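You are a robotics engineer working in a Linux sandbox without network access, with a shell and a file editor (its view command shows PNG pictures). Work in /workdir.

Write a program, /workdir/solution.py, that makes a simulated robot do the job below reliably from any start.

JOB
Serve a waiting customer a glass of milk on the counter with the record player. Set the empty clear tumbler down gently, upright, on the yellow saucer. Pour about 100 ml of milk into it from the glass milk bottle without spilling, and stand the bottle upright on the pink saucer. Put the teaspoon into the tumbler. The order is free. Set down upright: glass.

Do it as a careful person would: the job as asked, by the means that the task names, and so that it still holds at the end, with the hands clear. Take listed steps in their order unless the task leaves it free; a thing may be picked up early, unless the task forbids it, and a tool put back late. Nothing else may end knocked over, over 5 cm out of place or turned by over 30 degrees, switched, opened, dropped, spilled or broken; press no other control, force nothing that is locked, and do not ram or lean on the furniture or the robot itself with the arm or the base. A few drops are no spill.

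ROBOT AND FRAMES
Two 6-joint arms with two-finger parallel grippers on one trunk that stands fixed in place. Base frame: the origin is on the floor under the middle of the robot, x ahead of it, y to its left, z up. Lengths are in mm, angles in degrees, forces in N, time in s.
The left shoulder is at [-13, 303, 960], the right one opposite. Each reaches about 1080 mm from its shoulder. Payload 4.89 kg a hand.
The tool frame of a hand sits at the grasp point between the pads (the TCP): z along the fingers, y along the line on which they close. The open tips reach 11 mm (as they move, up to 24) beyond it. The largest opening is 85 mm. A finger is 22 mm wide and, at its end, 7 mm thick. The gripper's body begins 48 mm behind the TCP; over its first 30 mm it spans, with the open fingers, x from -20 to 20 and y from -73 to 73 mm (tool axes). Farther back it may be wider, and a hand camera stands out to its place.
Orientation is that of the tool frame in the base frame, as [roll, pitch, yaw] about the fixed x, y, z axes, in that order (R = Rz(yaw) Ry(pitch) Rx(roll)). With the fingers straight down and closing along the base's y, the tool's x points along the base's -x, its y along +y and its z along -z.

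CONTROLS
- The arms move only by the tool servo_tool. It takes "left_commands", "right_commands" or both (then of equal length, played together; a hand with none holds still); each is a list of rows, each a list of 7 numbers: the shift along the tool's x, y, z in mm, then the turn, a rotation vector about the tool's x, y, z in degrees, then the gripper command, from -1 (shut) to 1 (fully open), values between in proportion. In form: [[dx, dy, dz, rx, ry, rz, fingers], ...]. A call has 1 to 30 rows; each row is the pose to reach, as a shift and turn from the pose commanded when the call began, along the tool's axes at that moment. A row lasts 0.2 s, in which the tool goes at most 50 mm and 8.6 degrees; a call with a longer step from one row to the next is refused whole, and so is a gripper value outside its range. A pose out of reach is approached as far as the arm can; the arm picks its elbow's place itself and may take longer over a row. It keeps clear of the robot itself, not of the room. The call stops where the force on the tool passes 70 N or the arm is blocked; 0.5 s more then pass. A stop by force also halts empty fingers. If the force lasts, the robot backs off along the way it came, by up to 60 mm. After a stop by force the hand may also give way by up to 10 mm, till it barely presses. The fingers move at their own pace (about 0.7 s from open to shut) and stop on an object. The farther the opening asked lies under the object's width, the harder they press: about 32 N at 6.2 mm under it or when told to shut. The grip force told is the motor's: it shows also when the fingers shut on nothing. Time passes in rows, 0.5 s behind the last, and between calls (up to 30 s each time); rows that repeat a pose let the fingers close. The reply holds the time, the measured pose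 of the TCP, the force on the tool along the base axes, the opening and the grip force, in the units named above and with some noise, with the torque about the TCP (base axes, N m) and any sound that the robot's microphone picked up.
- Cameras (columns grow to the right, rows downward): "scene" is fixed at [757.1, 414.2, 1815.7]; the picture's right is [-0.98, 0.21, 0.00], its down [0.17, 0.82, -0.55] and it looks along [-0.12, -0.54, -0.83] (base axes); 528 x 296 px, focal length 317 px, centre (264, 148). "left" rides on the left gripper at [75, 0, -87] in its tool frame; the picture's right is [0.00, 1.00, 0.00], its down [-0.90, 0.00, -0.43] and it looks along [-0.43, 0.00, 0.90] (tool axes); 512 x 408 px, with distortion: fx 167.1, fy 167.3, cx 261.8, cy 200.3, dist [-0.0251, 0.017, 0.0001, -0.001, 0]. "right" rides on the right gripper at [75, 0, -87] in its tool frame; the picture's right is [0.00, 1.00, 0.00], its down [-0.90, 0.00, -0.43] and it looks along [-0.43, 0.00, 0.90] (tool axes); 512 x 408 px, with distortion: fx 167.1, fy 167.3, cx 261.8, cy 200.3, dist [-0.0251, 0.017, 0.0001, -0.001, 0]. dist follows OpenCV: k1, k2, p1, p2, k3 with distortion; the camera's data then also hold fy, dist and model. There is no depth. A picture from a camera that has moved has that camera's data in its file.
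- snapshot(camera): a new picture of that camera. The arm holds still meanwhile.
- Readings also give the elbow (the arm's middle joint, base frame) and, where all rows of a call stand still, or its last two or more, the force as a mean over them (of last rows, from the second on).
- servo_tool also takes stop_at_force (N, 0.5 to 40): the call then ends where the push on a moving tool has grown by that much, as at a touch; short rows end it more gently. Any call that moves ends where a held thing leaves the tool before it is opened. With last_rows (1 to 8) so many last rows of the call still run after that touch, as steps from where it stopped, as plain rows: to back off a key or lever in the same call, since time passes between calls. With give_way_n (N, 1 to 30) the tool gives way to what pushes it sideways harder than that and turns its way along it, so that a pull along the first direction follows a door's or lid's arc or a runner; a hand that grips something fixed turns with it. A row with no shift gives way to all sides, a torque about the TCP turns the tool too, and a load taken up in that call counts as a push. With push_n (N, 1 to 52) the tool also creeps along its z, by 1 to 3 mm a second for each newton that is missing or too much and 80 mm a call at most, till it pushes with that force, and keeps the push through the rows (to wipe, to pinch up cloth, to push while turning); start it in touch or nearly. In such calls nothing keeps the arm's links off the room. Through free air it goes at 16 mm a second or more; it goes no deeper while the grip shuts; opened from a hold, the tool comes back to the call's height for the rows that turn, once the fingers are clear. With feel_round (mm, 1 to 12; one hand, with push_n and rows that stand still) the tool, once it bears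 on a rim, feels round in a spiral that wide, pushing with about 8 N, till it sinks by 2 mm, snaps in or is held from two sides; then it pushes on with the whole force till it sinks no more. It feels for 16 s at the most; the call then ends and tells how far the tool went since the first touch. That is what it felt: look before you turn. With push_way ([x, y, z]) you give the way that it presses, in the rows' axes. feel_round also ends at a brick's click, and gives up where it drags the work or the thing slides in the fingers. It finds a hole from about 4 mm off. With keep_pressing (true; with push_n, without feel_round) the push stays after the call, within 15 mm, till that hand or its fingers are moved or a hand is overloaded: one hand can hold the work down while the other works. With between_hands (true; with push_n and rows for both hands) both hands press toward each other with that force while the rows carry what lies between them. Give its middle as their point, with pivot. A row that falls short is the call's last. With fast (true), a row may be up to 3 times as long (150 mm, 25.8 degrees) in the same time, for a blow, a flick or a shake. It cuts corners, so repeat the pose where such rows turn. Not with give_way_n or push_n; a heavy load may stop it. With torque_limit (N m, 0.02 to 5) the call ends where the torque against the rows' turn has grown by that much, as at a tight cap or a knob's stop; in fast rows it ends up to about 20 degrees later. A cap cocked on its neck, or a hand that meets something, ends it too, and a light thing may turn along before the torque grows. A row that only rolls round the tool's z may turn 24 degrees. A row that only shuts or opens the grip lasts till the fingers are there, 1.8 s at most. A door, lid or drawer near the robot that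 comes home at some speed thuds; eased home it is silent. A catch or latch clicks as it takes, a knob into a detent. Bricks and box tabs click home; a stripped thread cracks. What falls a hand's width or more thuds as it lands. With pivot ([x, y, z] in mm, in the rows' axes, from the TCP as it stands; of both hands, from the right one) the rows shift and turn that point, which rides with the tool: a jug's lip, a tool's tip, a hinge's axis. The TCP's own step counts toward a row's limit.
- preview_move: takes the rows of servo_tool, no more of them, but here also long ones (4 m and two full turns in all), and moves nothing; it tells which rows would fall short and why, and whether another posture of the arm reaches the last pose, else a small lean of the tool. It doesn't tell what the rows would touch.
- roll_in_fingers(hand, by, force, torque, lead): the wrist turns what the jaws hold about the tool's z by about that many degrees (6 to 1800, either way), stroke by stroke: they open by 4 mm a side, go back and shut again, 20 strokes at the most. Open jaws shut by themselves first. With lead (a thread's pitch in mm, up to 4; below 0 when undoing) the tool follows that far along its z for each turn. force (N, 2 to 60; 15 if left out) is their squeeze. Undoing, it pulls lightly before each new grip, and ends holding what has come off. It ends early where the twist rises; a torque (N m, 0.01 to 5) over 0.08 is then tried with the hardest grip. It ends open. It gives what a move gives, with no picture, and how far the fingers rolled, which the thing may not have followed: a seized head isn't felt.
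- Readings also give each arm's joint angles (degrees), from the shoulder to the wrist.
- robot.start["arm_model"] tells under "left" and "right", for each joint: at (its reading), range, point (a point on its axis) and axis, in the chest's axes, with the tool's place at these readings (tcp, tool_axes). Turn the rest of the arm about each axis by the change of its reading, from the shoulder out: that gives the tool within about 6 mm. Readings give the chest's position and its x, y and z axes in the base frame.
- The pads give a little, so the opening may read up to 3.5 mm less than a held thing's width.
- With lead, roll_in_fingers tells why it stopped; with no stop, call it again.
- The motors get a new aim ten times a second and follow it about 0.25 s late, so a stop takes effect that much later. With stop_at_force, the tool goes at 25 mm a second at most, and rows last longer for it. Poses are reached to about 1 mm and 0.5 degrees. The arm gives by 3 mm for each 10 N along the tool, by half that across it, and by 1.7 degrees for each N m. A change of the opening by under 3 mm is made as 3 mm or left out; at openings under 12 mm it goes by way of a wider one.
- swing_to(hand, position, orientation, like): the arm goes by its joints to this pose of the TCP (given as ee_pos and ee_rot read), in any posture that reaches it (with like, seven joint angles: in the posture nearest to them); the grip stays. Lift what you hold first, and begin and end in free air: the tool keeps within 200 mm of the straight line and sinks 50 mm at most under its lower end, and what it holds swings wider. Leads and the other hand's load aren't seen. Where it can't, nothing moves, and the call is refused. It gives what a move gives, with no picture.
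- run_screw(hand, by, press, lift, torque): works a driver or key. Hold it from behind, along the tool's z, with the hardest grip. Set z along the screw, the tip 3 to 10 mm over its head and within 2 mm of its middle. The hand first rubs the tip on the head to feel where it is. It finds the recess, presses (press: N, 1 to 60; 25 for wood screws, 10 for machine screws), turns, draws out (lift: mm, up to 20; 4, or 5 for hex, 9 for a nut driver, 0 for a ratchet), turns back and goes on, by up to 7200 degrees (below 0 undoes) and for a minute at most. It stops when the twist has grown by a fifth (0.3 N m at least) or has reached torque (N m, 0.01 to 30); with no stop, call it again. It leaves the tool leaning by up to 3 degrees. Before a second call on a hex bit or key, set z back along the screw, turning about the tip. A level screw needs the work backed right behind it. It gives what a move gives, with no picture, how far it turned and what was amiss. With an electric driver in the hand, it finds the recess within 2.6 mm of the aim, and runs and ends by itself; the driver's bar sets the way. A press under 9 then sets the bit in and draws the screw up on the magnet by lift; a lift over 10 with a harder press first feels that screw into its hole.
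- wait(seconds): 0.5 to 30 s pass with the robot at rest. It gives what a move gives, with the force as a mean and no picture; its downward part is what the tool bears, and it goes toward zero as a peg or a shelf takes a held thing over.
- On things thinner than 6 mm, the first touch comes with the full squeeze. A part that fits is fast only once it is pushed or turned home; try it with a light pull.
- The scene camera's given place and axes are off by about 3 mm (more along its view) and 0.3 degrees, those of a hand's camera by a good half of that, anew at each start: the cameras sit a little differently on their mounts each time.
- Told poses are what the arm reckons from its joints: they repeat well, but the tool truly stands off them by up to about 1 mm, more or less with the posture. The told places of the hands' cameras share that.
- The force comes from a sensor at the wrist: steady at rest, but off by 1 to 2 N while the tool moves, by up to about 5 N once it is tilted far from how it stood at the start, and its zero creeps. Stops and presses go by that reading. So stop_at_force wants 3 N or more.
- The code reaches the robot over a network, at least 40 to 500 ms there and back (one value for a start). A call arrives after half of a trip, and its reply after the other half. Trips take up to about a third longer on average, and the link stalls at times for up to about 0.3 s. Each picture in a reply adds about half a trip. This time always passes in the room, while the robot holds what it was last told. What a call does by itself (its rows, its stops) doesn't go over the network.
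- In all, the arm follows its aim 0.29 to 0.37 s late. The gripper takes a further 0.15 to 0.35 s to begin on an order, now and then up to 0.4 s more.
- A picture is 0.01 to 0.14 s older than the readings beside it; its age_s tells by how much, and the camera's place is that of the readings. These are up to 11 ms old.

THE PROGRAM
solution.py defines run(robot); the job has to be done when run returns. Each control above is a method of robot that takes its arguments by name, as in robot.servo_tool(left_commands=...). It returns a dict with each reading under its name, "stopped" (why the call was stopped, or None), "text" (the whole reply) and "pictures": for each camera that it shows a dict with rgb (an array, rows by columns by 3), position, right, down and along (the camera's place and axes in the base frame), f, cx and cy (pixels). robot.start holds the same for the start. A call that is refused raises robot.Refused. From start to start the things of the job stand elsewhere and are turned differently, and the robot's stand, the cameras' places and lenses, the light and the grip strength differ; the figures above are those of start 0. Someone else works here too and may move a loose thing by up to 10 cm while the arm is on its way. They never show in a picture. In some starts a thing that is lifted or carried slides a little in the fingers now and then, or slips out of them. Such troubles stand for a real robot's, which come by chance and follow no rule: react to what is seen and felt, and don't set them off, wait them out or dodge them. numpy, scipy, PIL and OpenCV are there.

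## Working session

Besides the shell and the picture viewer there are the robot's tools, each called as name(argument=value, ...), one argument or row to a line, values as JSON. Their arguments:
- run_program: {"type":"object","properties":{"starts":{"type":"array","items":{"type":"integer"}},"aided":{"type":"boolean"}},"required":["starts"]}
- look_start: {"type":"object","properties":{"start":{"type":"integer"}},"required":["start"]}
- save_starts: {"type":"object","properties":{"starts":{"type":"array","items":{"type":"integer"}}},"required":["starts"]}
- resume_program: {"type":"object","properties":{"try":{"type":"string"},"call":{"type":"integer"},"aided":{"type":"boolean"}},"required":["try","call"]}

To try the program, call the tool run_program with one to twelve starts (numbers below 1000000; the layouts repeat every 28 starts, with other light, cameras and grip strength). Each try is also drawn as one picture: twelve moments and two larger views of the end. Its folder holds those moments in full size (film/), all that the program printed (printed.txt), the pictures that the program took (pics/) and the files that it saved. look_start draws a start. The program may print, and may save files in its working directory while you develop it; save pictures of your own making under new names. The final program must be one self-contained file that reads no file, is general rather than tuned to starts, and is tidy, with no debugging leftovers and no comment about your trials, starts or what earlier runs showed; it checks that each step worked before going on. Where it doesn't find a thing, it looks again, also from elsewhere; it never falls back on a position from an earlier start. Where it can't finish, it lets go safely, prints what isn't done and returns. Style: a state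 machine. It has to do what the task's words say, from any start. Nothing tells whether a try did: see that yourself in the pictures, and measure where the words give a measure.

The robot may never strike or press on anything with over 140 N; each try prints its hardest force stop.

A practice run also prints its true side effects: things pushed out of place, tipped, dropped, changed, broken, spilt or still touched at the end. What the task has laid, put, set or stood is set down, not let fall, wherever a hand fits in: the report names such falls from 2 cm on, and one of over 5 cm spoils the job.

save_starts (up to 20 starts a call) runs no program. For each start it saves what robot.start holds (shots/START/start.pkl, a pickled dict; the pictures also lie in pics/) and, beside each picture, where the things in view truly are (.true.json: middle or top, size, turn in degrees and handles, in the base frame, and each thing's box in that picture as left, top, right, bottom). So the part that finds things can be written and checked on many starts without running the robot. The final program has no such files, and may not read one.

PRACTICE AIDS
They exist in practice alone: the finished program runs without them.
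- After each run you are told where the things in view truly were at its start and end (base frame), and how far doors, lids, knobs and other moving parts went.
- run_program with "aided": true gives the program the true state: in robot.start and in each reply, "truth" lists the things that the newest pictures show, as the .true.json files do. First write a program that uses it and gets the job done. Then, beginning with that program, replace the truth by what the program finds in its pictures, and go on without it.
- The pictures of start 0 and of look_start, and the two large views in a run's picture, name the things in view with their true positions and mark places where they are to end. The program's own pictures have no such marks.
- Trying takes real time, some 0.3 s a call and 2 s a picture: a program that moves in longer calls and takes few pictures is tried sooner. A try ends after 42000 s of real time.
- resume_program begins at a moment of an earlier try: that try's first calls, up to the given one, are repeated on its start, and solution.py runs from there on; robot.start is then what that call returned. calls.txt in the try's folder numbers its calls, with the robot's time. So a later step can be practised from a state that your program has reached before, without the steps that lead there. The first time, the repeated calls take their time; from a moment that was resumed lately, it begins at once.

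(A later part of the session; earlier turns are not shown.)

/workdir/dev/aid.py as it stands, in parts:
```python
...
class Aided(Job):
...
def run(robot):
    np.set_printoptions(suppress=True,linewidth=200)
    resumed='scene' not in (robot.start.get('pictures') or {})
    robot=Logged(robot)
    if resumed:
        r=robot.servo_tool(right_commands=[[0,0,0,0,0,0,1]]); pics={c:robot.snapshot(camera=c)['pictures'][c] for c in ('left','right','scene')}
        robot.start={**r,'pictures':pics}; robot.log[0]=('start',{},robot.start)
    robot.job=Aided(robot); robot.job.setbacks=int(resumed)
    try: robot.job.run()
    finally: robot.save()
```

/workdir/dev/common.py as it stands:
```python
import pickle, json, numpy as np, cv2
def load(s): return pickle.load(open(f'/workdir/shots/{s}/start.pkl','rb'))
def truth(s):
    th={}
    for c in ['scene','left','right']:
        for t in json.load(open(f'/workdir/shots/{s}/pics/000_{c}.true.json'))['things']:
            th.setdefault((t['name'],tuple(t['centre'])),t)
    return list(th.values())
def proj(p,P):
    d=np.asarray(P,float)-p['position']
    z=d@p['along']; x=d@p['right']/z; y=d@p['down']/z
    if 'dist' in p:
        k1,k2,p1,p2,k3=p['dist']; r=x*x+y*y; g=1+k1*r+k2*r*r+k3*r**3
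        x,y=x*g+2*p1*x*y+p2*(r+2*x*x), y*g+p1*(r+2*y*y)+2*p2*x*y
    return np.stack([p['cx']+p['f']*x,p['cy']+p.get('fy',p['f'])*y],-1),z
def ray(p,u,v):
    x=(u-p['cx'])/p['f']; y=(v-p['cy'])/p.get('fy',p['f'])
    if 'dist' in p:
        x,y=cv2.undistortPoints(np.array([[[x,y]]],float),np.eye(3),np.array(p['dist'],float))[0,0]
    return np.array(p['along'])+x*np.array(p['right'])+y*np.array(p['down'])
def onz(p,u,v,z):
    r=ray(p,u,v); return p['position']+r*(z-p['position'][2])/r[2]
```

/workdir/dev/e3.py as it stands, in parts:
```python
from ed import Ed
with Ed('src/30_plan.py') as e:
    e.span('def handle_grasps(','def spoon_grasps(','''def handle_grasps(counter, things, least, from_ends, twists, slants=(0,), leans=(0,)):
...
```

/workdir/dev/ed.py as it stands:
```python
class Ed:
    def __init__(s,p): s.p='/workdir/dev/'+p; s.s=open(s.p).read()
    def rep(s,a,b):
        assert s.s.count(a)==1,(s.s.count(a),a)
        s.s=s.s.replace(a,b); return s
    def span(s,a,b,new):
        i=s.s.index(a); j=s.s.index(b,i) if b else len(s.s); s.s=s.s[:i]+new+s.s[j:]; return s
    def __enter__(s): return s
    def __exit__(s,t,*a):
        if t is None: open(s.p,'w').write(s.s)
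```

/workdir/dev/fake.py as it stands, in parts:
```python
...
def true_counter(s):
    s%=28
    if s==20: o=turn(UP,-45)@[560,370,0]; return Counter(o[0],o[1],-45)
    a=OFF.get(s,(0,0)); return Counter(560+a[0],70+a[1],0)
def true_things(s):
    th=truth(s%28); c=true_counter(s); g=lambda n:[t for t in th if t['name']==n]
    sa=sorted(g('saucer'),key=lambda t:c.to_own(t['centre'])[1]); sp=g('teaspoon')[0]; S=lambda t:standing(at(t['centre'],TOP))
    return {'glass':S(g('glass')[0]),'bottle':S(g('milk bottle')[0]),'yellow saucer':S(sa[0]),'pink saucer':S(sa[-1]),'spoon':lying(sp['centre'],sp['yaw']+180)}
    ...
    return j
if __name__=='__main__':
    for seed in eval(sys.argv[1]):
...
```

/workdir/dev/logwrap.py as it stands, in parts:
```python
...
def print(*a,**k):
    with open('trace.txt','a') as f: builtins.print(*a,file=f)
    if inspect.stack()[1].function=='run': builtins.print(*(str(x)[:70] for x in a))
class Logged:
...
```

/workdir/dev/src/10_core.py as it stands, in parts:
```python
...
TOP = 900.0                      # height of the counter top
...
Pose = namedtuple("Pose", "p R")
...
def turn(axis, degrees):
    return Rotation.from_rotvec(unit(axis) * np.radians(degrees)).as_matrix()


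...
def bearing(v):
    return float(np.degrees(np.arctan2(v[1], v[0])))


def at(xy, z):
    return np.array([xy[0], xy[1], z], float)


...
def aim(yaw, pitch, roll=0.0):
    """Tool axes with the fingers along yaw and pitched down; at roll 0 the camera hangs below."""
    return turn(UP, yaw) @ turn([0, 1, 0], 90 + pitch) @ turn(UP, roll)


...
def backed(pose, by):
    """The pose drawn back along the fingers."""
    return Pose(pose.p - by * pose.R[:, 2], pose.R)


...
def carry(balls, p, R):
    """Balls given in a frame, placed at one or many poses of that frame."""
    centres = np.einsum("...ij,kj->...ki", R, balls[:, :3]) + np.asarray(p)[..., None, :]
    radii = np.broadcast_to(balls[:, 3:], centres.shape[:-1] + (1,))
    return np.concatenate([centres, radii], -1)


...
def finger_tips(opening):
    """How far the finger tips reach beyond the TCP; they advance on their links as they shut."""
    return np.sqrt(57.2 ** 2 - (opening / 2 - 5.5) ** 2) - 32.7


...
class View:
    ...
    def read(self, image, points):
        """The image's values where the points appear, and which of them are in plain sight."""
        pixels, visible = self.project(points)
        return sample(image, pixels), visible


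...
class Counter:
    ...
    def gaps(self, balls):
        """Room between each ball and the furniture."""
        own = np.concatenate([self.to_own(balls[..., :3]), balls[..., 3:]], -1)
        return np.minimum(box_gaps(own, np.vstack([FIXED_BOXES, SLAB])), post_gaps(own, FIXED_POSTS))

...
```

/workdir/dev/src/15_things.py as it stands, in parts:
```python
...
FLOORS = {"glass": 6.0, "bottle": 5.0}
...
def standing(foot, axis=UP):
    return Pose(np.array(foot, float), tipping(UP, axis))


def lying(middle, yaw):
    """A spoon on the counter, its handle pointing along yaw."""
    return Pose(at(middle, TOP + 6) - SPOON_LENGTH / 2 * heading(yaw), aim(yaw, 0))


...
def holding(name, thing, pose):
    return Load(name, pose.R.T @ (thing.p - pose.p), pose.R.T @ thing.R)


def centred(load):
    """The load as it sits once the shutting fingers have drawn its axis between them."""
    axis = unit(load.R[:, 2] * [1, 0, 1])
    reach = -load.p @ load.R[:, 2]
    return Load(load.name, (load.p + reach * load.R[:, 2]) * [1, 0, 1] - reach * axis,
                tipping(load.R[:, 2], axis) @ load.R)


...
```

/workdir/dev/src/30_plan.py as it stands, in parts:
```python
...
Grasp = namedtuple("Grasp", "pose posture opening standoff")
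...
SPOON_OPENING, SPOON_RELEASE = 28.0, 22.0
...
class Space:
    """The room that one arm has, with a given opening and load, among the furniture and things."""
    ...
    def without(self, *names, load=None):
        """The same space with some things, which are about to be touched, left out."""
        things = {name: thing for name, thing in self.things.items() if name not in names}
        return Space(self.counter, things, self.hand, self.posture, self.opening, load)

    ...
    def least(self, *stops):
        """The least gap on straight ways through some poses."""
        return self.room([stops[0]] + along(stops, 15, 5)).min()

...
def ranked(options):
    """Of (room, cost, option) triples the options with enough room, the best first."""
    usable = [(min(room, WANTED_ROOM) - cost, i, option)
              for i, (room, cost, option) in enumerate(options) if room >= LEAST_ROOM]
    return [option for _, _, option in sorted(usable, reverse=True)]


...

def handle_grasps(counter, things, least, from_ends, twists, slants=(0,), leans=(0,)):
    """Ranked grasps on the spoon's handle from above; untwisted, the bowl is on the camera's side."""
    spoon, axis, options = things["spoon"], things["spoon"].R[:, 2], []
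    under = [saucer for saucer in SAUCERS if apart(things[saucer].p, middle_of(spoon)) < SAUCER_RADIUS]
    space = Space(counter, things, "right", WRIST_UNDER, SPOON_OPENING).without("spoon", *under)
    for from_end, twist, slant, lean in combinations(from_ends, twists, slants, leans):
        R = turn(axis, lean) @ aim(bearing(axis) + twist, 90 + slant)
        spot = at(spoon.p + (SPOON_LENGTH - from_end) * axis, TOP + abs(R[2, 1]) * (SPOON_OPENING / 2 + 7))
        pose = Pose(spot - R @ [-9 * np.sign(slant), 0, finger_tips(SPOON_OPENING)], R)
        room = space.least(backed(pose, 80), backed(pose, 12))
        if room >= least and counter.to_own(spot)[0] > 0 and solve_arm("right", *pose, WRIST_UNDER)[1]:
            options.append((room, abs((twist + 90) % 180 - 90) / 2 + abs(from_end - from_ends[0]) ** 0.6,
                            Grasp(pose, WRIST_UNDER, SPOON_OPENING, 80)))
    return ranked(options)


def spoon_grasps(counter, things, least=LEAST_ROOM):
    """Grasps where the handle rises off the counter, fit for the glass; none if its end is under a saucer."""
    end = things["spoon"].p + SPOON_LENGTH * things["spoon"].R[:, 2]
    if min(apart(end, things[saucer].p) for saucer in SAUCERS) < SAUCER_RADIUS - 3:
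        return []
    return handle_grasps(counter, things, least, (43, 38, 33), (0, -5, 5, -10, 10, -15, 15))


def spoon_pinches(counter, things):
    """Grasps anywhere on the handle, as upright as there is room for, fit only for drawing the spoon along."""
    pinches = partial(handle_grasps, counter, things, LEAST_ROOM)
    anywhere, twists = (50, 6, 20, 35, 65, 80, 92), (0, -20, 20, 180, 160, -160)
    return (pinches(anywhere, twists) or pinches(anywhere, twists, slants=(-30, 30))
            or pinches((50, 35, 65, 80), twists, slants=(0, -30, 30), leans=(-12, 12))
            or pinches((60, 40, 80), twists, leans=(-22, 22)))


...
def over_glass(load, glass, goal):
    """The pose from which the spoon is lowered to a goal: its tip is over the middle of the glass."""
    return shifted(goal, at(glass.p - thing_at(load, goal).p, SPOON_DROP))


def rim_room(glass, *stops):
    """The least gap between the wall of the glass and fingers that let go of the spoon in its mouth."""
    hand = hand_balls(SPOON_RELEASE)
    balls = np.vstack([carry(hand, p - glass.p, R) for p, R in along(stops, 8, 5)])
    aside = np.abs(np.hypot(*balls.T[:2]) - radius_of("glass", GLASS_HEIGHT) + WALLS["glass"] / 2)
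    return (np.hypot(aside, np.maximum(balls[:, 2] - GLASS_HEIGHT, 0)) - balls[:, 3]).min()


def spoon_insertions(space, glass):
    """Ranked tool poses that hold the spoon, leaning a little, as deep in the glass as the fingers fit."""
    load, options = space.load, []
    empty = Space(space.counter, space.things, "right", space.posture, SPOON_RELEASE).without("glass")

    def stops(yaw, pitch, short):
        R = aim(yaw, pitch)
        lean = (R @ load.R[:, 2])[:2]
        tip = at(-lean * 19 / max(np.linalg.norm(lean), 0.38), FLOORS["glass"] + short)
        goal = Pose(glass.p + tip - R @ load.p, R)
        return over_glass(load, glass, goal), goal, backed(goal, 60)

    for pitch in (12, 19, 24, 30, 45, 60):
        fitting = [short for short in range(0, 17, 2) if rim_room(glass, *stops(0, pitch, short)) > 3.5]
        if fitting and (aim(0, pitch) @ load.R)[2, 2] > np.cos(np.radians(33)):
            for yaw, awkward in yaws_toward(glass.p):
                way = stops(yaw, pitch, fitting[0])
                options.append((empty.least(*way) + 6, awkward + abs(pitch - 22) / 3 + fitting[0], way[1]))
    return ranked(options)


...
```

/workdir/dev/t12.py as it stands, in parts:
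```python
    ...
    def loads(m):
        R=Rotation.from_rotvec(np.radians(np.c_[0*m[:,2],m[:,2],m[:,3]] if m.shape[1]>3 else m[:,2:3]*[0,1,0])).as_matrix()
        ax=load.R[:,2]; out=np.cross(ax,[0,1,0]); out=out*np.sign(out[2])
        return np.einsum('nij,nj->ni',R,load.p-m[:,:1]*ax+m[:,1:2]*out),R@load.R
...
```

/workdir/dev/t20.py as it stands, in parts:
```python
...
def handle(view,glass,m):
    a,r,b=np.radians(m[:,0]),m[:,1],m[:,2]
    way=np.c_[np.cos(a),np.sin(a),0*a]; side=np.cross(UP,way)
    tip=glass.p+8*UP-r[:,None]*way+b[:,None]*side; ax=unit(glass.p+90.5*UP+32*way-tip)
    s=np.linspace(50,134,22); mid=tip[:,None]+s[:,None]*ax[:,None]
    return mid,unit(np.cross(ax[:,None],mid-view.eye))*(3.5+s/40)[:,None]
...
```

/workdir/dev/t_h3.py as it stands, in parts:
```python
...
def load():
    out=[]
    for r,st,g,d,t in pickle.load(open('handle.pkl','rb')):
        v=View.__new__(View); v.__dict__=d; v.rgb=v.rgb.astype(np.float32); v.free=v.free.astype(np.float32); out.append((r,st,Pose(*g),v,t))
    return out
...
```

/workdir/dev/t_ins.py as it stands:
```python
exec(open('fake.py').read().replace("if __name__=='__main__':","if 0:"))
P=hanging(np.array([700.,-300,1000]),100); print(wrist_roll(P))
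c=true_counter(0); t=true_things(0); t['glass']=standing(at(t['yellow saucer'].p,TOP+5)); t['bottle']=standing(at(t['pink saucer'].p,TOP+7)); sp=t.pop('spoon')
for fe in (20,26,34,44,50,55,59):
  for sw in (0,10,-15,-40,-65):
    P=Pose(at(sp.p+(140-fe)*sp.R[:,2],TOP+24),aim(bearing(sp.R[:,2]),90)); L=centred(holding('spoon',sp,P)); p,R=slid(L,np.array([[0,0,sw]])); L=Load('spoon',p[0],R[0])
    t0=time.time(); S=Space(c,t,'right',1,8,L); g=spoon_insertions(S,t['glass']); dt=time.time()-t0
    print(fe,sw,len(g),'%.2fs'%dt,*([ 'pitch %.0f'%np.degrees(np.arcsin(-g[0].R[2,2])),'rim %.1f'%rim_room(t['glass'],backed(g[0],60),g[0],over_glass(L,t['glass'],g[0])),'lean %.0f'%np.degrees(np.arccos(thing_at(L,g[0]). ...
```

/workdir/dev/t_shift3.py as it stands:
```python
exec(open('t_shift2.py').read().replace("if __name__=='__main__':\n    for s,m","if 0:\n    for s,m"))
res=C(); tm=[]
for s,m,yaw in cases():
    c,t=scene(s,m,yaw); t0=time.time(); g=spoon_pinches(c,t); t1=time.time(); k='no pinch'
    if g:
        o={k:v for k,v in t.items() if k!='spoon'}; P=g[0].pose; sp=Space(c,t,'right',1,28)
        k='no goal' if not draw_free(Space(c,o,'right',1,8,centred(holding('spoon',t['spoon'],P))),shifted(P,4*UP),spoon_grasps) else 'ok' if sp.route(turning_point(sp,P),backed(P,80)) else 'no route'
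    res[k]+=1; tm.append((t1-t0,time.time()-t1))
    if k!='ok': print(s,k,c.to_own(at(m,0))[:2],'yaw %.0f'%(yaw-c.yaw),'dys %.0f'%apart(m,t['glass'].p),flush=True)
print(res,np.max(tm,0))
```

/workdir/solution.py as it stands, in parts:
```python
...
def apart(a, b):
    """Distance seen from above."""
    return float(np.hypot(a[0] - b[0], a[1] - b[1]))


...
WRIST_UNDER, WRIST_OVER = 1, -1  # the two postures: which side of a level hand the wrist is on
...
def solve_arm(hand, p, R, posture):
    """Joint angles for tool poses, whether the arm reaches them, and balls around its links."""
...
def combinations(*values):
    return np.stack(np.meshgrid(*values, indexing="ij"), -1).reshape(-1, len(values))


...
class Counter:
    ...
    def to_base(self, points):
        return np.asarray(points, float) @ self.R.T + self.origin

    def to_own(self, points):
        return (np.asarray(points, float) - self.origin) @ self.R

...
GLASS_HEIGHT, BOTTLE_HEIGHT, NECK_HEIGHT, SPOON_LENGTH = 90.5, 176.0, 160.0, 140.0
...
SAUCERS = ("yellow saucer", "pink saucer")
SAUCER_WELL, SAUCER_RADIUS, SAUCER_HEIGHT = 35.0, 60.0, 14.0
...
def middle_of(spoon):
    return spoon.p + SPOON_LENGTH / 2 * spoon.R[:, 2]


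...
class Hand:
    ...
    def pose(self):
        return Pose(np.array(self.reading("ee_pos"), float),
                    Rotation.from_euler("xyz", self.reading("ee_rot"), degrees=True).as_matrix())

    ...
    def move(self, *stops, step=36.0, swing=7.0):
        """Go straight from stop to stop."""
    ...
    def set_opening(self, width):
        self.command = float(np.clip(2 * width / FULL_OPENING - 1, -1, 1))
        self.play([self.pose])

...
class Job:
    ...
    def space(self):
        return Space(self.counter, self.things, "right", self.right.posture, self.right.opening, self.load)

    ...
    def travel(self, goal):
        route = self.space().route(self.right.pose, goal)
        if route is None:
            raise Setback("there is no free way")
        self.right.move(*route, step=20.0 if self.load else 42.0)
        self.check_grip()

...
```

```bash
cd /workdir/dev; export OMP_NUM_THREADS=1 OPENBLAS_NUM_THREADS=1; (python fake.py "[1,3]" "range(0,28)" > o0.txt 2>&1 &  TOPPLE=1 python fake.py "[0]" "range(0,28)" > o1.txt 2>&1; wait); grep -c "OK " o0.txt o1.txt; grep -v " OK " o0.txt | cut -c1-420; echo; grep -v " OK " o1.txt | cut -c1-420; echo; grep "UNREACH\|no free\|no room\|np.float" o0.txt o1.txt | grep " OK " | cut -c1-330
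```

```text
o0.txt:56
o1.txt:27

0 0 FAIL t181 p82 cpu5 ml 0 14.7 | glass / place_glass: a move was stopped: left the tool / neck / shift_glass: there is no room to grasp the glass / shift_glass: there is no room to grasp the glass / shift_glass: there is no room to grasp the glass / shift_glass: there is no room to grasp the glass / shift_glass: there is no room to grasp the glass / shift_glass: there is no room to grasp the glass / shift_glass: th

o0.txt:0 1 OK  t220 p54 cpu5 ml 100 (np.float64(-10.5), "['pour', 'travel', 'move']") | glass / body / pour: the bottle has slid in the fingers / body / pour 23/1 hid 0.00 / spoon | moved glass [-99.8  -1.2] slide bottle [18.7  0.  -1.8] in ['face_glass', 'travel', 'move'] slide bottle [34.2  0.  -3.5] in ['tip', 'tilt_to', 'mov
o0.txt:2 1 OK  t317 p78 cpu5 ml 100 (np.float64(-0.9), "['carry_over', 'travel', 'move']") | glass / body / take_bottle: there is no room to grasp the bottle / neck / place_bottle: something is in the way under the bottle / recover: something is in the way under the bottle / body / pour 17/1 hid 0.00 / pour: the bottle has slid 
o0.txt:6 1 OK  t163 p43 cpu2 ml 100 (np.float64(-12.6), "['grip', 'line_up', 'set_opening']") | glass / body / pour 24/1 hid 0.00 / spoon | moved bottle [-68.6  71. ]
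o0.txt:18 1 OK  t312 p97 cpu4 ml 100 (np.float64(1.9), "['pour', 'travel', 'move']") | glass / body / pour 15/1 hid 0.00 / pour: there is no room for the hand / body / pour 15/1 hid 0.00 / pour 15/1 hid 0.00 / spoon | slide glass [ 10.3   0.  -10.2] in ['carry_over', 'travel', 'move'] slide bottle [28.3  0.  -4.6] in ['tip', 'ti
o0.txt:3 3 OK  t206 p55 cpu3 ml 100 (np.float64(-0.8), "['carry_over', 'travel', 'move']") | glass / take_glass: the glass has slid in the fingers / glass / body / pour 13/1 hid 0.04 / spoon | slide glass [13.   0.  -4.8] in ['<lambda>', 'take', 'move'] moved yellow saucer [ 33.1 -73.4] slide glass [21.9  0.   4.3] in ['carry_ov
o0.txt:19 3 OK  t219 p55 cpu3 ml 100 (np.float64(0.7), "['face_glass', 'travel', 'move']") | glass / body / pour: the bottle has slid in the fingers / body / pour 19/1 hid 0.00 / spoon | slide bottle [32.1  0.   2.9] in ['face_glass', 'travel', 'move'] slide bottle [ 6.9  0.  -1.5] in ['carry_over', 'travel', 'move']
o0.txt:27 3 OK  t170 p46 cpu2 ml 100 (np.float64(-3.8), "['carry_over', 'travel', 'move']") | glass / body / pour 21/1 hid 0.00 / spoon | moved glass [ 71.3 -45.6] slide glass [22.5  0.  -1.2] in ['carry_over', 'travel', 'move']
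o1.txt:8 0 OK  t224 p58 cpu5 ml 100 5.1 | glass / place_glass: a move was stopped: left the tool / glass / neck / body / pour 12/1 hid 0.08 / spoon | toppled [ 173.7 -298.5] 54 UNREACHABLE ['take', 'grip', 'feel_toward', '<genexpr>'] UNREACHABLE ['<lambda>', 'take', 'grip', 'set_opening'] UNREACHABLE ['take_bottle', '<lambda>', 
```

```bash
cd /workdir/dev; cat src/*.py logwrap.py aid.py > ../solution.py; sed -i 's/robot.job.setbacks=int(resumed)/robot.job.setbacks=8*int(resumed); robot.job.milk=100.*resumed/' ../solution.py; sed -n 122,150p ../runs/023_start73/calls.txt | tr '\n' ';'
```

```text
122 247.7 s servo_tool;123 250.2 s servo_tool;124 252.1 s servo_tool;125 252.3 s snapshot;126 254.0 s servo_tool;127 256.0 s servo_tool;128 260.0 s servo_tool;129 261.4 s servo_tool;130 263.3 s servo_tool;131 266.3 s servo_tool;132 267.7 s servo_tool;133 269.9 s servo_tool;134 271.4 s servo_tool;135 273.3 s servo_tool;136 276.9 s servo_tool;137 277.2 s snapshot;138 279.6 s servo_tool;139 279.8 s snapshot;140 282.1 s servo_tool;141 282.2 s snapshot;142 284.5 s servo_tool;143 284.7 s snapshot;144 285.1 s snapshot;145 285.5 s snapshot;146 303.6 s servo_tool;147 304.9 s servo_tool;148 306.1 s servo_tool;149 309.0 s servo_tool;150 309.2 s snapshot;
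```

resume_program(
  try="023_start73",
  call=135,
  aided=true,
)

```text
start 73: the program ran to its end; ended at 360 s after 39 calls; force stops 0; side effects: none; picture: runs/026_start73/film.png
truly, at the start (base frame, mm): glass middle [836.0, -192.0, 945.0], turned 14.0 degrees; saucer middle [670.0, -95.0, 907.0], turned 89.0 degrees; milk bottle middle [991.0, -20.0, 987.0], turned -24.0 degrees; saucer middle [653.0, 109.0, 907.0], turned -33.0 degrees; teaspoon middle [615.0, -437.0, 907.0], turned 118.0 degrees; record player power switch middle [723.0, -365.0, 975.0], turned to -0.0 degrees (shut 0.0, open 50.0); wine tap middle [885.0, 70.0, 1242.0], turned to 0.0 degrees (shut 0.0, open 55.0)
truly, at the end (base frame, mm): glass middle [668.0, -97.0, 950.0], turned 24.0 degrees; saucer middle [670.0, -95.0, 907.0], turned 89.0 degrees; milk bottle middle [653.0, 109.0, 994.0], turned -42.0 degrees; saucer middle [653.0, 109.0, 907.0], turned -33.0 degrees; teaspoon middle [681.0, -94.0, 974.0], turned 177.0 degrees; record player power switch middle [723.0, -365.0, 975.0], turned to -0.0 degrees (shut 0.0, open 50.0); wine tap middle [885.0, 70.0, 1242.0], turned to 0.0 degrees (shut 0.0, open 55.0)
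truly, parts that move: record player power switch turns from 0 (shut) to 50 (open) degrees: -0 at the start, -0 to -0 on the way, -0 at the end; wine tap turns from 0 (shut) to 55 (open) degrees: 0 at the start, 0 to 0 on the way, 0 at the end; record platter turns from 0 (shut) to 360 (open) degrees: -0 at the start, -0 to -0 on the way, -0 at the end; record speed dial turns from 0 (shut) to 90 (open) degrees: 0 at the start, 0 to 0 on the way, 0 at the end; ribbon print button slides from 0 (shut) to 3 (open) mm: -0 at the start, -0 to -0 on the way, -0 at the end; wrapping fifth column first drawer slides from 0 (shut) to 408 (open) mm: 0 at the start, 0 to 0 on the way, 0 at the end; ribbon printer power switch turns from 0 (shut) to 50 (open) degrees: -0 at the start, -0 to -0 on the way, -0 at the end; tag pad button slides from 0 (shut) to 3 (open) mm: -0 at the start, -0 to -0 on the way, -0 at the end
Served, with 100 ml of milk.
```

```bash
cd /workdir; grep -v "score \(yel\|pink\|bott\|fallen\)" runs/026_start73/trace.txt | sed 's/counter.*| spoon/spoon/' | cut -c1-170
```

```text
[4 4 276s] FIND_ROOM
[5 5 276s] SURVEY
    score glass 1.54  
    score spoon 0.67  
[21 16 291s]   spoon [ 705. -236.  906.] err [ 4.3 -0.8]
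[21 16 291s] TAKE_SPOON
    score spoon 1.1  
[27 21 318s]   again off 3.2 spoon [ 702. -237.  906.] err [ 1.3 -1.8]
  INHAND 32 329.5 spoon [28.1 -0.3 16.4] 0 8.5 ['take', 'take_spoon', 'state']
    score held spoon 1.01  
[36 29 335s]   load spoon slide [-0.7 -0.1  1.7] w 8.5 err [-1.6 -0.   0.3]
[36 29 335s] PLACE_SPOON
    score held spoon 0.63  
[39 31 339s]   load spoon slide [ 2.2  0.  -1.5] w 8.1 err [-0.1  0.3  1.9]
    score glass 1.13 0.62 
[39 31 339s]   again off 4.0 glass [671. -96. 905.] err [0.8 0.6]
  INHAND 40 343.7 spoon [28.6  2.7 15.3] 0 3.0 ['place_spoon', 'state']
  INHAND 42 352.1 spoon [30.9  1.  27.2] 0 21.8 ['set_opening', 'place_spoon', 'state']
    score spoon in glass 0.41 0.75 
[45 36 354s] FINISH
Served, with 100 ml of milk.
```

View /workdir/runs/026_start73/film.png

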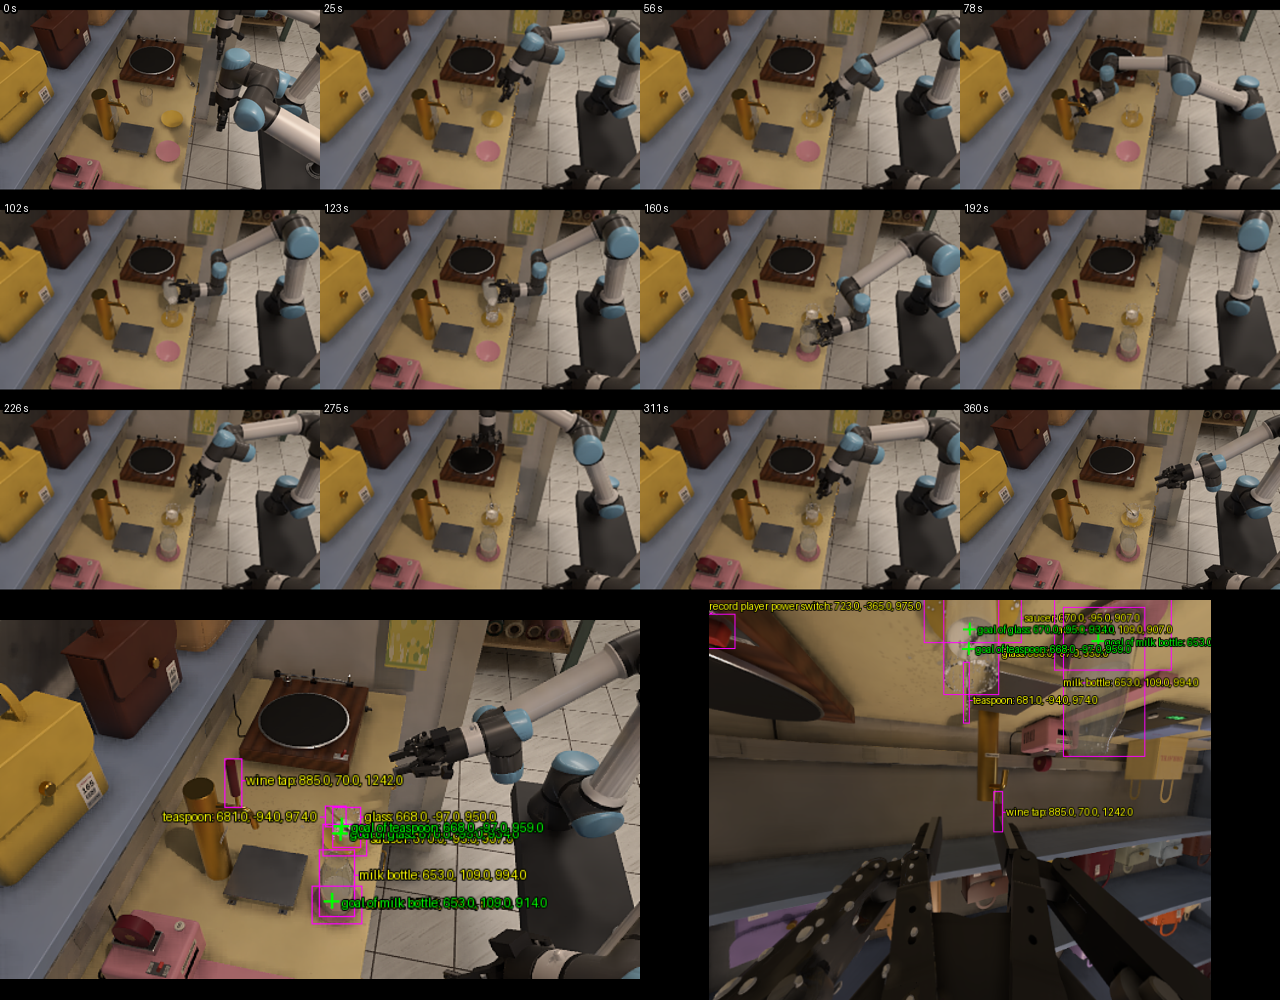

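```bash
cd /workdir/dev; cat > t_gl.py <<'E'
import pickle,glob,sys,numpy as np
for d in sys.argv[1:]:
    log=pickle.loads(b''.join(open(f,'rb').read() for f in sorted(glob.glob(f'/workdir/runs/{d}/log.pkl*'))))
    print(d)
    for i,(n,k,r) in list(enumerate(log))[-10:-3]:
        if n=='note' or 'right_ee_pos' not in r: continue
        t={x['name']:x for x in r.get('truth',[])}
        print(' ',i,n[:5],k.get('stop_at_force',''),r['right_ee_pos'],r['right_force'],r['right_grip_width'],(r['stopped'] or '')[:24],*[(t[m]['centre'],t[m]['tilt']) for m in('glass','teaspoon') if m in t])
E
python t_gl.py 026_start73
```

```text
026_start73
  40 servo  [682.8, -91.2, 1129.0] [1.0, -2.9, -1.9] 3.0  ([670.0, -97.0, 950.0], 0) ([687.0, -87.0, 1097.0], 98)
  41 servo 3.0 [667.4, -98.9, 1012.4] [2.6, -2.2, -1.2] 3.0  ([668.0, -97.0, 950.0], 0) ([670.0, -95.0, 980.0], 98)
  42 servo  [666.3, -99.4, 1012.1] [1.1, -2.5, -1.6] 21.8  ([668.0, -97.0, 950.0], 0) ([681.0, -94.0, 974.0], 91)
  43 servo  [603.5, -119.0, 1035.3] [2.0, -1.9, -2.6] 21.8  ([668.0, -97.0, 950.0], 0) ([681.0, -94.0, 974.0], 91)
```

```bash
cd /workdir/dev; export OMP_NUM_THREADS=1 OPENBLAS_NUM_THREADS=1; cat > t_ins2.py <<'E'
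exec(open('fake.py').read().replace("if __name__=='__main__':","if 0:"))
t=true_things(0); glass=standing(at(t['yellow saucer'].p,TOP+5)); sp=t.pop('spoon')
for SPOON_RELEASE in (22.,18.):
 for fe in (40,43,47):
  P=Pose(at(sp.p+(140-fe)*sp.R[:,2],TOP+24),aim(bearing(sp.R[:,2]),90)); load=centred(holding('spoon',sp,P))
  for off in (12,15,19):
    def stops(yaw, pitch, short):
        R = aim(yaw, pitch); lean = (R @ load.R[:, 2])[:2]
        tip = at(-lean * off / max(np.linalg.norm(lean), 0.3), FLOORS["glass"] + short); goal = Pose(glass.p + tip - R @ load.p, R)
        return over_glass(load, glass, goal), goal, backed(goal, 60)
    print(SPOON_RELEASE,fe,off,{p:next((s for s in range(0,30,1) if rim_room(glass,*stops(0,p,s))>3.5),None) for p in (12,16,19,22,24,27)})
E
python t_ins2.py
```

```text
22.0 40 12 {12: 1, 16: 0, 19: 0, 22: 5, 24: 8, 27: 11}
22.0 40 15 {12: 1, 16: 0, 19: 0, 22: 0, 24: 6, 27: 10}
22.0 40 19 {12: 1, 16: 0, 19: 0, 22: 0, 24: 0, 27: 8}
22.0 43 12 {12: 4, 16: 2, 19: 0, 22: 6, 24: 10, 27: 13}
22.0 43 15 {12: 4, 16: 3, 19: 1, 22: 0, 24: 7, 27: 13}
22.0 43 19 {12: 4, 16: 3, 19: 2, 22: 1, 24: 0, 27: 10}
22.0 47 12 {12: 8, 16: 6, 19: 5, 22: 7, 24: 12, 27: 17}
22.0 47 15 {12: 8, 16: 7, 19: 5, 22: 4, 24: 8, 27: 15}
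22.0 47 19 {12: 8, 16: 7, 19: 6, 22: 5, 24: 4, 27: 10}
18.0 40 12 {12: 1, 16: 0, 19: 0, 22: 4, 24: 7, 27: 11}
18.0 40 15 {12: 1, 16: 0, 19: 0, 22: 0, 24: 5, 27: 10}
18.0 40 19 {12: 1, 16: 0, 19: 0, 22: 0, 24: 0, 27: 8}
18.0 43 12 {12: 4, 16: 2, 19: 0, 22: 5, 24: 9, 27: 13}
18.0 43 15 {12: 4, 16: 2, 19: 1, 22: 0, 24: 6, 27: 12}
18.0 43 19 {12: 4, 16: 3, 19: 2, 22: 0, 24: 0, 27: 8}
18.0 47 12 {12: 8, 16: 6, 19: 4, 22: 2, 24: 12, 27: 16}
18.0 47 15 {12: 8, 16: 6, 19: 5, 22: 3, 24: 2, 27: 15}
18.0 47 19 {12: 8, 16: 7, 19: 6, 22: 4, 24: 3, 27: 5}
```

```bash
cd /workdir/dev; export OMP_NUM_THREADS=1 OPENBLAS_NUM_THREADS=1; cat > e10.py <<'E'
from ed import Ed
with Ed('src/30_plan.py') as e:
    e.rep('''        lean = (R @ load.R[:, 2])[:2]
        tip = at(-lean * 19 / max(np.linalg.norm(lean), 0.38), FLOORS["glass"] + short)
        goal = Pose(glass.p + tip - R @ load.p, R)
''','''        goal = Pose(glass.p + at(-42 * R @ load.R[:, 2], FLOORS["glass"] + short) - R @ load.p, R)
''')
    e.rep('(12, 19, 24, 30, 45, 60)','(13, 20, 25, 30, 45, 60)')
    e.rep('abs(pitch - 22) / 3 + fitting','abs(pitch - 20) / 3 + fitting')
E
python e10.py; python t_ins.py | grep "^44\|^50\|^55" | paste - - - - - | cut -c1-250
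cat > sptest2.py <<'E'

class SpoonTest(Aided):
    n=0
    def choose(s):
        if s.n and not spoon_grasps(s.counter,s.things):
            g=spoon_pinches(s.counter,s.things); print('  pinch',s.counter.to_own(middle_of(s.things['spoon'])),g and g[0].pose.R[:,2]); return s.shift_spoon
        s.n+=1
        return s.take_spoon if s.n<=2 else None
    def place_spoon(s):
        yaw=s.counter.yaw+(0 if s.n==1 else 8); y=(-392,-396)[s.n-1]
        P=next(P for h in range(30,120,3) if s.space().least(P:=Pose(s.counter.to_base([270,y,TOP+h]),aim(yaw,90)))>3)
        s.travel(backed(P,60)); s.right.move(P,step=10.); s.right.set_opening(14); s.load=None; s.right.move(backed(P,90),step=10.); print('  left at',P.p)
        return s.survey
def run(robot):
    np.set_printoptions(suppress=True,linewidth=200,precision=2)
    robot=Logged(robot); robot.job=SpoonTest(robot); robot.job.setbacks=8; robot.job.run()
E
cat src/*.py logwrap.py aid.py sptest2.py > ../solution.py; python - <<'E'
exec(open('fake.py').read().replace("if __name__=='__main__':","if 0:"))
for s in range(28):
    c=true_counter(s); t=true_things(s); m=min(c.to_own(t[k].p)[1] for k in('glass','bottle','yellow saucer'))
    if m>-215: print(s,round(m),end='; ')
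E
```

```text
44 0 92 0.24s pitch 20 rim 4.4 lean 20 36	44 10 42 0.13s pitch 13 rim 5.2 lean 23 36	44 -15 115 0.29s pitch 25 rim 4.2 lean 10 36	44 -40 100 0.24s pitch 45 rim 7.4 lean 5 36	44 -65 25 0.09s pitch 60 rim 4.1 lean 5 36
50 0 92 0.24s pitch 25 rim 4.2 lean 25 36	50 10 20 0.09s pitch 13 rim 5.0 lean 23 36	50 -15 115 0.28s pitch 30 rim 4.3 lean 15 36	50 -40 75 0.19s pitch 45 rim 5.4 lean 5 36	50 -65 25 0.09s pitch 60 rim 3.6 lean 5 36
55 0 92 0.24s pitch 25 rim 4.9 lean 25 36	55 10 20 0.08s pitch 13 rim 4.0 lean 23 36	55 -15 90 0.24s pitch 30 rim 5.3 lean 15 36	55 -40 50 0.14s pitch 60 rim 5.3 lean 20 36	55 -65 25 0.09s pitch 60 rim 3.5 lean 5 36
2 -212; 4 -213; 14 -181; 26 -151; 
```

run_program(
  starts=[14,26],
  aided=true,
)

```text
start 14: the program ran to its end; ended at 189 s after 81 calls; force stops 0; side effects: none; picture: runs/027_start14/film.png
truly, at the start (base frame, mm): glass middle [935.0, -111.0, 945.0], turned 88.0 degrees; saucer middle [640.0, -49.0, 907.0], turned -29.0 degrees; milk bottle middle [828.0, -79.0, 987.0], turned 171.0 degrees; saucer middle [630.0, 145.0, 907.0], turned 26.0 degrees; teaspoon middle [681.0, -266.0, 907.0], turned 168.0 degrees
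truly, at the end (base frame, mm): glass middle [935.0, -111.0, 945.0], turned 88.0 degrees; saucer middle [640.0, -49.0, 907.0], turned -29.0 degrees; milk bottle middle [828.0, -79.0, 987.0], turned 171.0 degrees; saucer middle [630.0, 145.0, 907.0], turned 26.0 degrees; teaspoon middle [809.0, -321.0, 907.0], turned 180.0 degrees; wine tap middle [885.0, 70.0, 1242.0], turned to 0.0 degrees (shut 0.0, open 55.0); record player power switch middle [723.0, -365.0, 975.0], turned to -0.0 degrees (shut 0.0, open 50.0)
truly, parts that move: record player power switch turns from 0 (shut) to 50 (open) degrees: -0 at the start, -0 to -0 on the way, -0 at the end; record platter turns from 0 (shut) to 360 (open) degrees: -0 at the start, -0 to -0 on the way, 0 at the end; record speed dial turns from 0 (shut) to 90 (open) degrees: 0 at the start, 0 to 0 on the way, 0 at the end; wine tap turns from 0 (shut) to 55 (open) degrees: 0 at the start, 0 to 0 on the way, 0 at the end; ribbon print button slides from 0 (shut) to 3 (open) mm: -0 at the start, -0 to -0 on the way, -0 at the end; wrapping fifth column first drawer slides from 0 (shut) to 408 (open) mm: 0 at the start, 0 to 0 on the way, 0 at the end; tone arm turns from 0 (shut) to 41 (open) degrees: 0 at the start, 0 to 0 on the way, 0 at the end
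shift_spoon: there is no room to grasp the spoon
survey: the spoon isn't seen
shift_spoon: there is no room to grasp the spoon
shift_spoon: there is no room to grasp the spoon
Not done: the tumbler isn't on the yellow saucer; only 0 ml of milk ar

start 26: the program crashed; ended at 166 s after 81 calls; force stops 0; side effects: teaspoon is still touched; picture: runs/027_start26/film.png
truly, at the start (base frame, mm): glass middle [923.0, -102.0, 945.0], turned 89.0 degrees; saucer middle [705.0, -113.0, 907.0], turned -144.0 degrees; milk bottle middle [1030.0, -131.0, 987.0], turned 7.0 degrees; saucer middle [709.0, 96.0, 907.0], turned 118.0 degrees; teaspoon middle [665.0, -326.0, 907.0], turned 174.0 degrees
truly, at the end (base frame, mm): glass middle [923.0, -102.0, 945.0], turned 89.0 degrees; saucer middle [705.0, -113.0, 907.0], turned -144.0 degrees; milk bottle middle [1030.0, -131.0, 987.0], turned 7.0 degrees; saucer middle [709.0, 96.0, 907.0], turned 118.0 degrees; teaspoon middle [800.0, -300.0, 957.0], turned 178.0 degrees; record player power switch middle [773.0, -415.0, 975.0], turned to -0.0 degrees (shut 0.0, open 50.0); record platter middle [930.0, -560.0, 970.0], turned to -0.1 degrees (shut 0.0, open 360.0); record player middle [925.0, -600.0, 942.0], turned -90.0 degrees; wrapping fifth column first drawer middle [829.0, -600.0, 706.0], slid to 0.0 (shut 0.0, open 408.0); wine tap middle [935.0, 20.0, 1242.0], turned to 0.0 degrees (shut 0.0, open 55.0); record player lead middle [1170.0, -582.0, 926.0]
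truly, parts that move: record player power switch turns from 0 (shut) to 50 (open) degrees: -0 at the start, -0 to -0 on the way, -0 at the end; record platter turns from 0 (shut) to 360 (open) degrees: -0 at the start, -0.1 to -0 on the way, -0.1 at the end; record speed dial turns from 0 (shut) to 90 (open) degrees: 0 at the start, 0 to 0 on the way, 0 at the end; wine tap turns from 0 (shut) to 55 (open) degrees: 0 at the start, 0 to 0 on the way, 0 at the end; ribbon print button slides from 0 (shut) to 3 (open) mm: -0 at the start, -0 to -0 on the way, -0 at the end; wrapping fifth column first drawer slides from 0 (shut) to 408 (open) mm: 0 at the start, 0 to 0 on the way, 0 at the end; tone arm turns from 0 (shut) to 41 (open) degrees: 0 at the start, 0 to 0 on the way, 0 at the end
take_spoon: the spoon isn't in the hand
Traceback (most recent call last):
  File "solution.py", line 2068, in run
    robot=Logged(robot); robot.job=SpoonTest(robot); robot.job.setbacks=8; robot.job.run()
                                                                           ~~~~~~~~~~~~~^^
  File "solution.py", line 1471, in run
    state = state()
  File "solution.py", line 2063, in place_spoon
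    P=next(P for h in range(30,120,3) if s.space().least(P:=Pose(s.counter.to_base([270,y,TOP+h]),aim(yaw,90)))>3)
StopIteration
```

```bash
cd /workdir; for s in 14 26; do echo == $s; grep -v "score\|SURVEY\|load spoon" runs/027_start$s/trace.txt | sed 's/counter.*| spoon/spoon/' | cut -c1-150; done
```

```text
== 14
[0 0 0s] FIND_ROOM
[17 12 15s]   spoon [ 689. -266.  906.] err [7.6 0.1]
[17 12 15s] TAKE_SPOON
[23 17 39s]   again off 3.5 spoon [ 686. -267.  906.] err [ 4.6 -0.9]
  INHAND 28 49.9 spoon [31.4  0.4 16.9] 0 8.3 ['take', 'take_spoon', 'state']
  INHAND 35 61.6 spoon [21.9 -1.2 70.9] 0 14.4 ['set_opening', 'place_spoon', '<module>']
  left at [ 830.45 -320.36  978.  ]
[52 40 77s]   spoon [ 818. -322.  906.] err [ 9.4 -1.3]
  pinch [ 258. -394.  906.] []
[52 40 77s] SHIFT_SPOON
shift_spoon: there is no room to grasp the spoon
[52 40 77s] RECOVER
survey: the spoon isn't seen
[70 53 108s] RECOVER
[88 66 138s]   spoon [ 818. -320.  906.] err [9.4 0.7]
  pinch [ 258. -392.  906.] []
[88 66 138s] SHIFT_SPOON
shift_spoon: there is no room to grasp the spoon
[88 66 138s] RECOVER
[106 79 169s]   spoon [ 820. -320.  906.] err [11.4  0.7]
  pinch [ 260. -392.  906.] []
[106 79 169s] SHIFT_SPOON
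shift_spoon: there is no room to grasp the spoon
[106 79 169s] RECOVER
Not done: the tumbler isn't on the yellow saucer; only 0 ml of milk are poured; the bottle isn't on the pink saucer; the teaspoon isn't in the tumbler
== 26
[0 0 0s] FIND_ROOM
[17 12 14s]   spoon [ 674. -327.  906.] err [ 9.4 -0.7]
[17 12 14s] TAKE_SPOON
[23 17 37s]   again off 1.4 spoon [ 673. -328.  906.] err [ 8.4 -1.7]
  MOVED 25 40.7 spoon [ 665. -326.  907.] [ 744. -372.  907.] 13 [699.6, -330.4, 947.9] ['grip', 'take', 'take_spoon', 'state']
  MOVED 26 44.3 spoon [ 744. -372.  907.] [ 744. -369.  908.] 27 [699.9, -330.5, 924.4] ['feel_toward', 'grip', 'take', 'take_spoon']
  MOVED 27 45.8 spoon [ 744. -369.  908.] [ 744. -374.  907.] 13 [699.9, -330.5, 924.5] ['set_opening', 'grip', 'take', 'take_spoon', 'state']
take_spoon: the spoon isn't in the hand
[27 21 46s] RECOVER
[46 35 61s]   spoon [ 752. -373.  906.] err [8.2 0.9]
  pinch [ 142. -394.  906.] [-0.  0. -1.]
[46 35 61s] SHIFT_SPOON
[52 40 88s]   again off 12.0 spoon [ 745. -374.  906.] err [ 1.2 -0.1]
[58 45 98s]   again off 9.3 spoon [ 750. -371.  906.] err [6.2 2.9]
[61 47 100s]   again off 1.4 spoon [ 749. -370.  906.] err [5.2 3.9]
  MOVED 65 108.8 spoon [ 744. -374.  907.] [ 740. -370.  907.] 13 [726.7, -371.2, 924.8] ['set_opening', 'grip', 'draw_along', 'shift_spoon', 'state']
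  MOVED 66 112.1 spoon [ 740. -370.  907.] [ 765. -327.  908.] 13 [752.1, -327.9, 925.7] ['draw_along', 'shift_spoon', 'state']
[85 66 127s]   spoon [ 772. -325.  906.] err [7.4 1.8]
[85 66 127s] TAKE_SPOON
[91 71 152s]   again off 7.3 spoon [ 769. -326.  906.] err [4.4 0.8]
[94 73 153s]   again off 1.4 spoon [ 768. -327.  906.] err [ 3.4 -0.2]
  INHAND 99 163.2 spoon [30.5  0.1 18.1] 0 8.4 ['take', 'take_spoon', 'state']
```

```bash
cd /workdir/dev; export OMP_NUM_THREADS=1 OPENBLAS_NUM_THREADS=1; cat > t_p14.py <<'E'
exec(open('fake.py').read().replace("if __name__=='__main__':","if 0:"))
c=true_counter(14); t=true_things(14); t['glass']=standing(at(t['yellow saucer'].p,TOP+5)); t['bottle']=standing(at(t['pink saucer'].p,TOP+7))
for OP in (28.,18.):
 for y in (-392,-397):
  t['spoon']=spoon=lying(c.to_base([258,y,0]),0); axis=spoon.R[:,2]; S=Space(c,t,'right',1,OP).without('spoon')
  for lean in (0,12,22,30,38):
    R=turn(axis,-lean)@aim(0,90); spot=at(spoon.p+80*axis,TOP+abs(R[2,1])*(OP/2+7)); P=Pose(spot-R@[0,0,finger_tips(OP)],R)
    b=carry(S.tool,*backed(P,12)); g=c.gaps(b); print(OP,y,lean,R[:,2],'%.1f'%S.least(backed(P,80),backed(P,12)),S.tool[g.argmin()],'%.1f'%g.min())
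print()
for yaw in (0,180,15,165,-15,195):
    print(yaw,end=': ')
    for x in (200,260,340):
        for y in (-398,-392,-386,-378):
            t['spoon']=lying(c.to_base([x,y+abs(np.sin(np.radians(yaw)))*50,0]),yaw); print(int(bool(spoon_pinches(c,t))),end='')
        print(end=' ')
    print()
E
python t_p14.py
```

```text
28.0 -392 0 [ 0.  0. -1.] -20.0 [  0.  -20.  -24.1  19. ] -20.0
28.0 -392 12 [ 0.  -0.2 -1. ] -6.4 [  0.  -20.  -24.1  19. ] -6.4
28.0 -392 22 [ 0.  -0.4 -0.9] 2.6 [ -6.  -17.5  18.9   5.5] 2.6
28.0 -392 30 [ 0.  -0.5 -0.9] 5.8 [ -6.  -17.5  18.9   5.5] 5.8
28.0 -392 38 [ 0.  -0.6 -0.8] 9.2 [ -6.  -17.5  18.9   5.5] 9.2
28.0 -397 0 [ 0.  0. -1.] -20.0 [  0.  -20.  -24.1  19. ] -20.0
28.0 -397 12 [ 0.  -0.2 -1. ] -10.4 [  0.  -20.  -24.1  19. ] -10.4
28.0 -397 22 [ 0.  -0.4 -0.9] -2.4 [ -6.  -17.5  18.9   5.5] -2.4
28.0 -397 30 [ 0.  -0.5 -0.9] 0.8 [ -6.  -17.5  18.9   5.5] 0.8
28.0 -397 38 [ 0.  -0.6 -0.8] 4.2 [ -6.  -17.5  18.9   5.5] 4.2
18.0 -392 0 [ 0.  0. -1.] -16.0 [  0.  -15.  -23.6  19. ] -16.0
18.0 -392 12 [ 0.  -0.2 -1. ] -3.2 [ -6.  -24.5 -19.1   9. ] -3.2
18.0 -392 22 [ 0.  -0.4 -0.9] 7.3 [ -6.  -12.5  19.4   5.5] 7.3
18.0 -392 30 [ 0.  -0.5 -0.9] 10.2 [ -6.  -12.5  19.4   5.5] 10.2
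18.0 -392 38 [ 0.  -0.6 -0.8] 10.1 [-6.  12.5 19.4  5.5] 10.1
18.0 -397 0 [ 0.  0. -1.] -20.0 [  0.  -15.  -23.6  19. ] -20.0
18.0 -397 12 [ 0.  -0.2 -1. ] -7.4 [  0.  -15.  -23.6  19. ] -7.4
18.0 -397 22 [ 0.  -0.4 -0.9] 2.3 [ -6.  -12.5  19.4   5.5] 2.3
18.0 -397 30 [ 0.  -0.5 -0.9] 5.2 [ -6.  -12.5  19.4   5.5] 5.2
18.0 -397 38 [ 0.  -0.6 -0.8] 8.1 [ -6.  -12.5  19.4   5.5] 8.1

0: 0011 0011 0011 
180: 0011 0011 0011 
15: 1111 1111 1111 
165: 1111 1111 1111 
-15: 1111 1111 1111 
195: 1111 1111 1111 
```

```bash
cd /workdir/dev; export OMP_NUM_THREADS=1 OPENBLAS_NUM_THREADS=1; cat > e10.py <<'E'
from ed import Ed
with Ed('src/30_plan.py') as e:
    e.span('def handle_grasps(','def spoon_grasps(','''def handle_grasps(counter, things, least, from_ends, twists, slants=(0,), leans=(0,)):
    """Ranked grasps on the spoon's handle from above; untwisted, the bowl is on the camera's side.

    Fingers that lean sideways open less, or they would meet over the handle.
    """
    spoon, axis, options = things["spoon"], things["spoon"].R[:, 2], []
    under = [saucer for saucer in SAUCERS if apart(things[saucer].p, middle_of(spoon)) < SAUCER_RADIUS]
    opening = SPOON_OPENING - max(leans) / 3
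    space = Space(counter, things, "right", WRIST_UNDER, opening).without("spoon", *under)
    for from_end, twist, slant, lean in combinations(from_ends, twists, slants, leans):
        R = turn(axis, lean) @ aim(bearing(axis) + twist, 90 + slant)
        spot = at(spoon.p + (SPOON_LENGTH - from_end) * axis, TOP + abs(R[2, 1]) * (opening / 2 + 7))
        pose = Pose(spot - R @ [-9 * np.sign(slant), 0, finger_tips(opening)], R)
        room = space.least(backed(pose, 80), backed(pose, 12))
        if room >= least and counter.to_own(spot)[0] > 0 and solve_arm("right", *pose, WRIST_UNDER)[1]:
            options.append((room, abs((twist + 90) % 180 - 90) / 2 + abs(from_end - from_ends[0]) ** 0.6,
                            Grasp(pose, WRIST_UNDER, opening, 80)))
    return ranked(options)


''')
    e.rep('pinches((50, 35, 65, 80), twists, slants=(0, -30, 30), leans=(-12, 12))','pinches((65, 50, 80), twists, slants=(0, -30, 30), leans=(-12, 12))')
    e.rep('pinches((60, 40, 80), twists, leans=(-22, 22))','pinches((85, 72, 60), twists, leans=(-22, 22, -30, 30))')
E
python e10.py; python t_p14.py | tail -6; cat src/*.py logwrap.py aid.py > ../solution.py; cat >> ../solution.py <<'E'
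def _choose(s):
    if spoon_grasps(s.counter,s.things): return None
    g=spoon_pinches(s.counter,s.things); print('  pinch',s.counter.to_own(middle_of(s.things['spoon'])),g and g[0].pose.R[:,2]); return s.shift_spoon
Aided.choose=_choose
E
sed -i 's/robot.job.setbacks=int(resumed)/robot.job.setbacks=8*int(resumed)/' ../solution.py; timeout 560 python t_shift3.py | tail -8
```

```text
0: 1111 1111 1111 
180: 1111 1111 1111 
15: 1111 1111 1111 
165: 1111 1111 1111 
-15: 1111 1111 1111 
195: 1111 1111 1111 
9 no pinch [ 129.6 -422.4] yaw 258 dys 186
Counter({'ok': 54, 'no pinch': 1}) [0.3 1.5]
```

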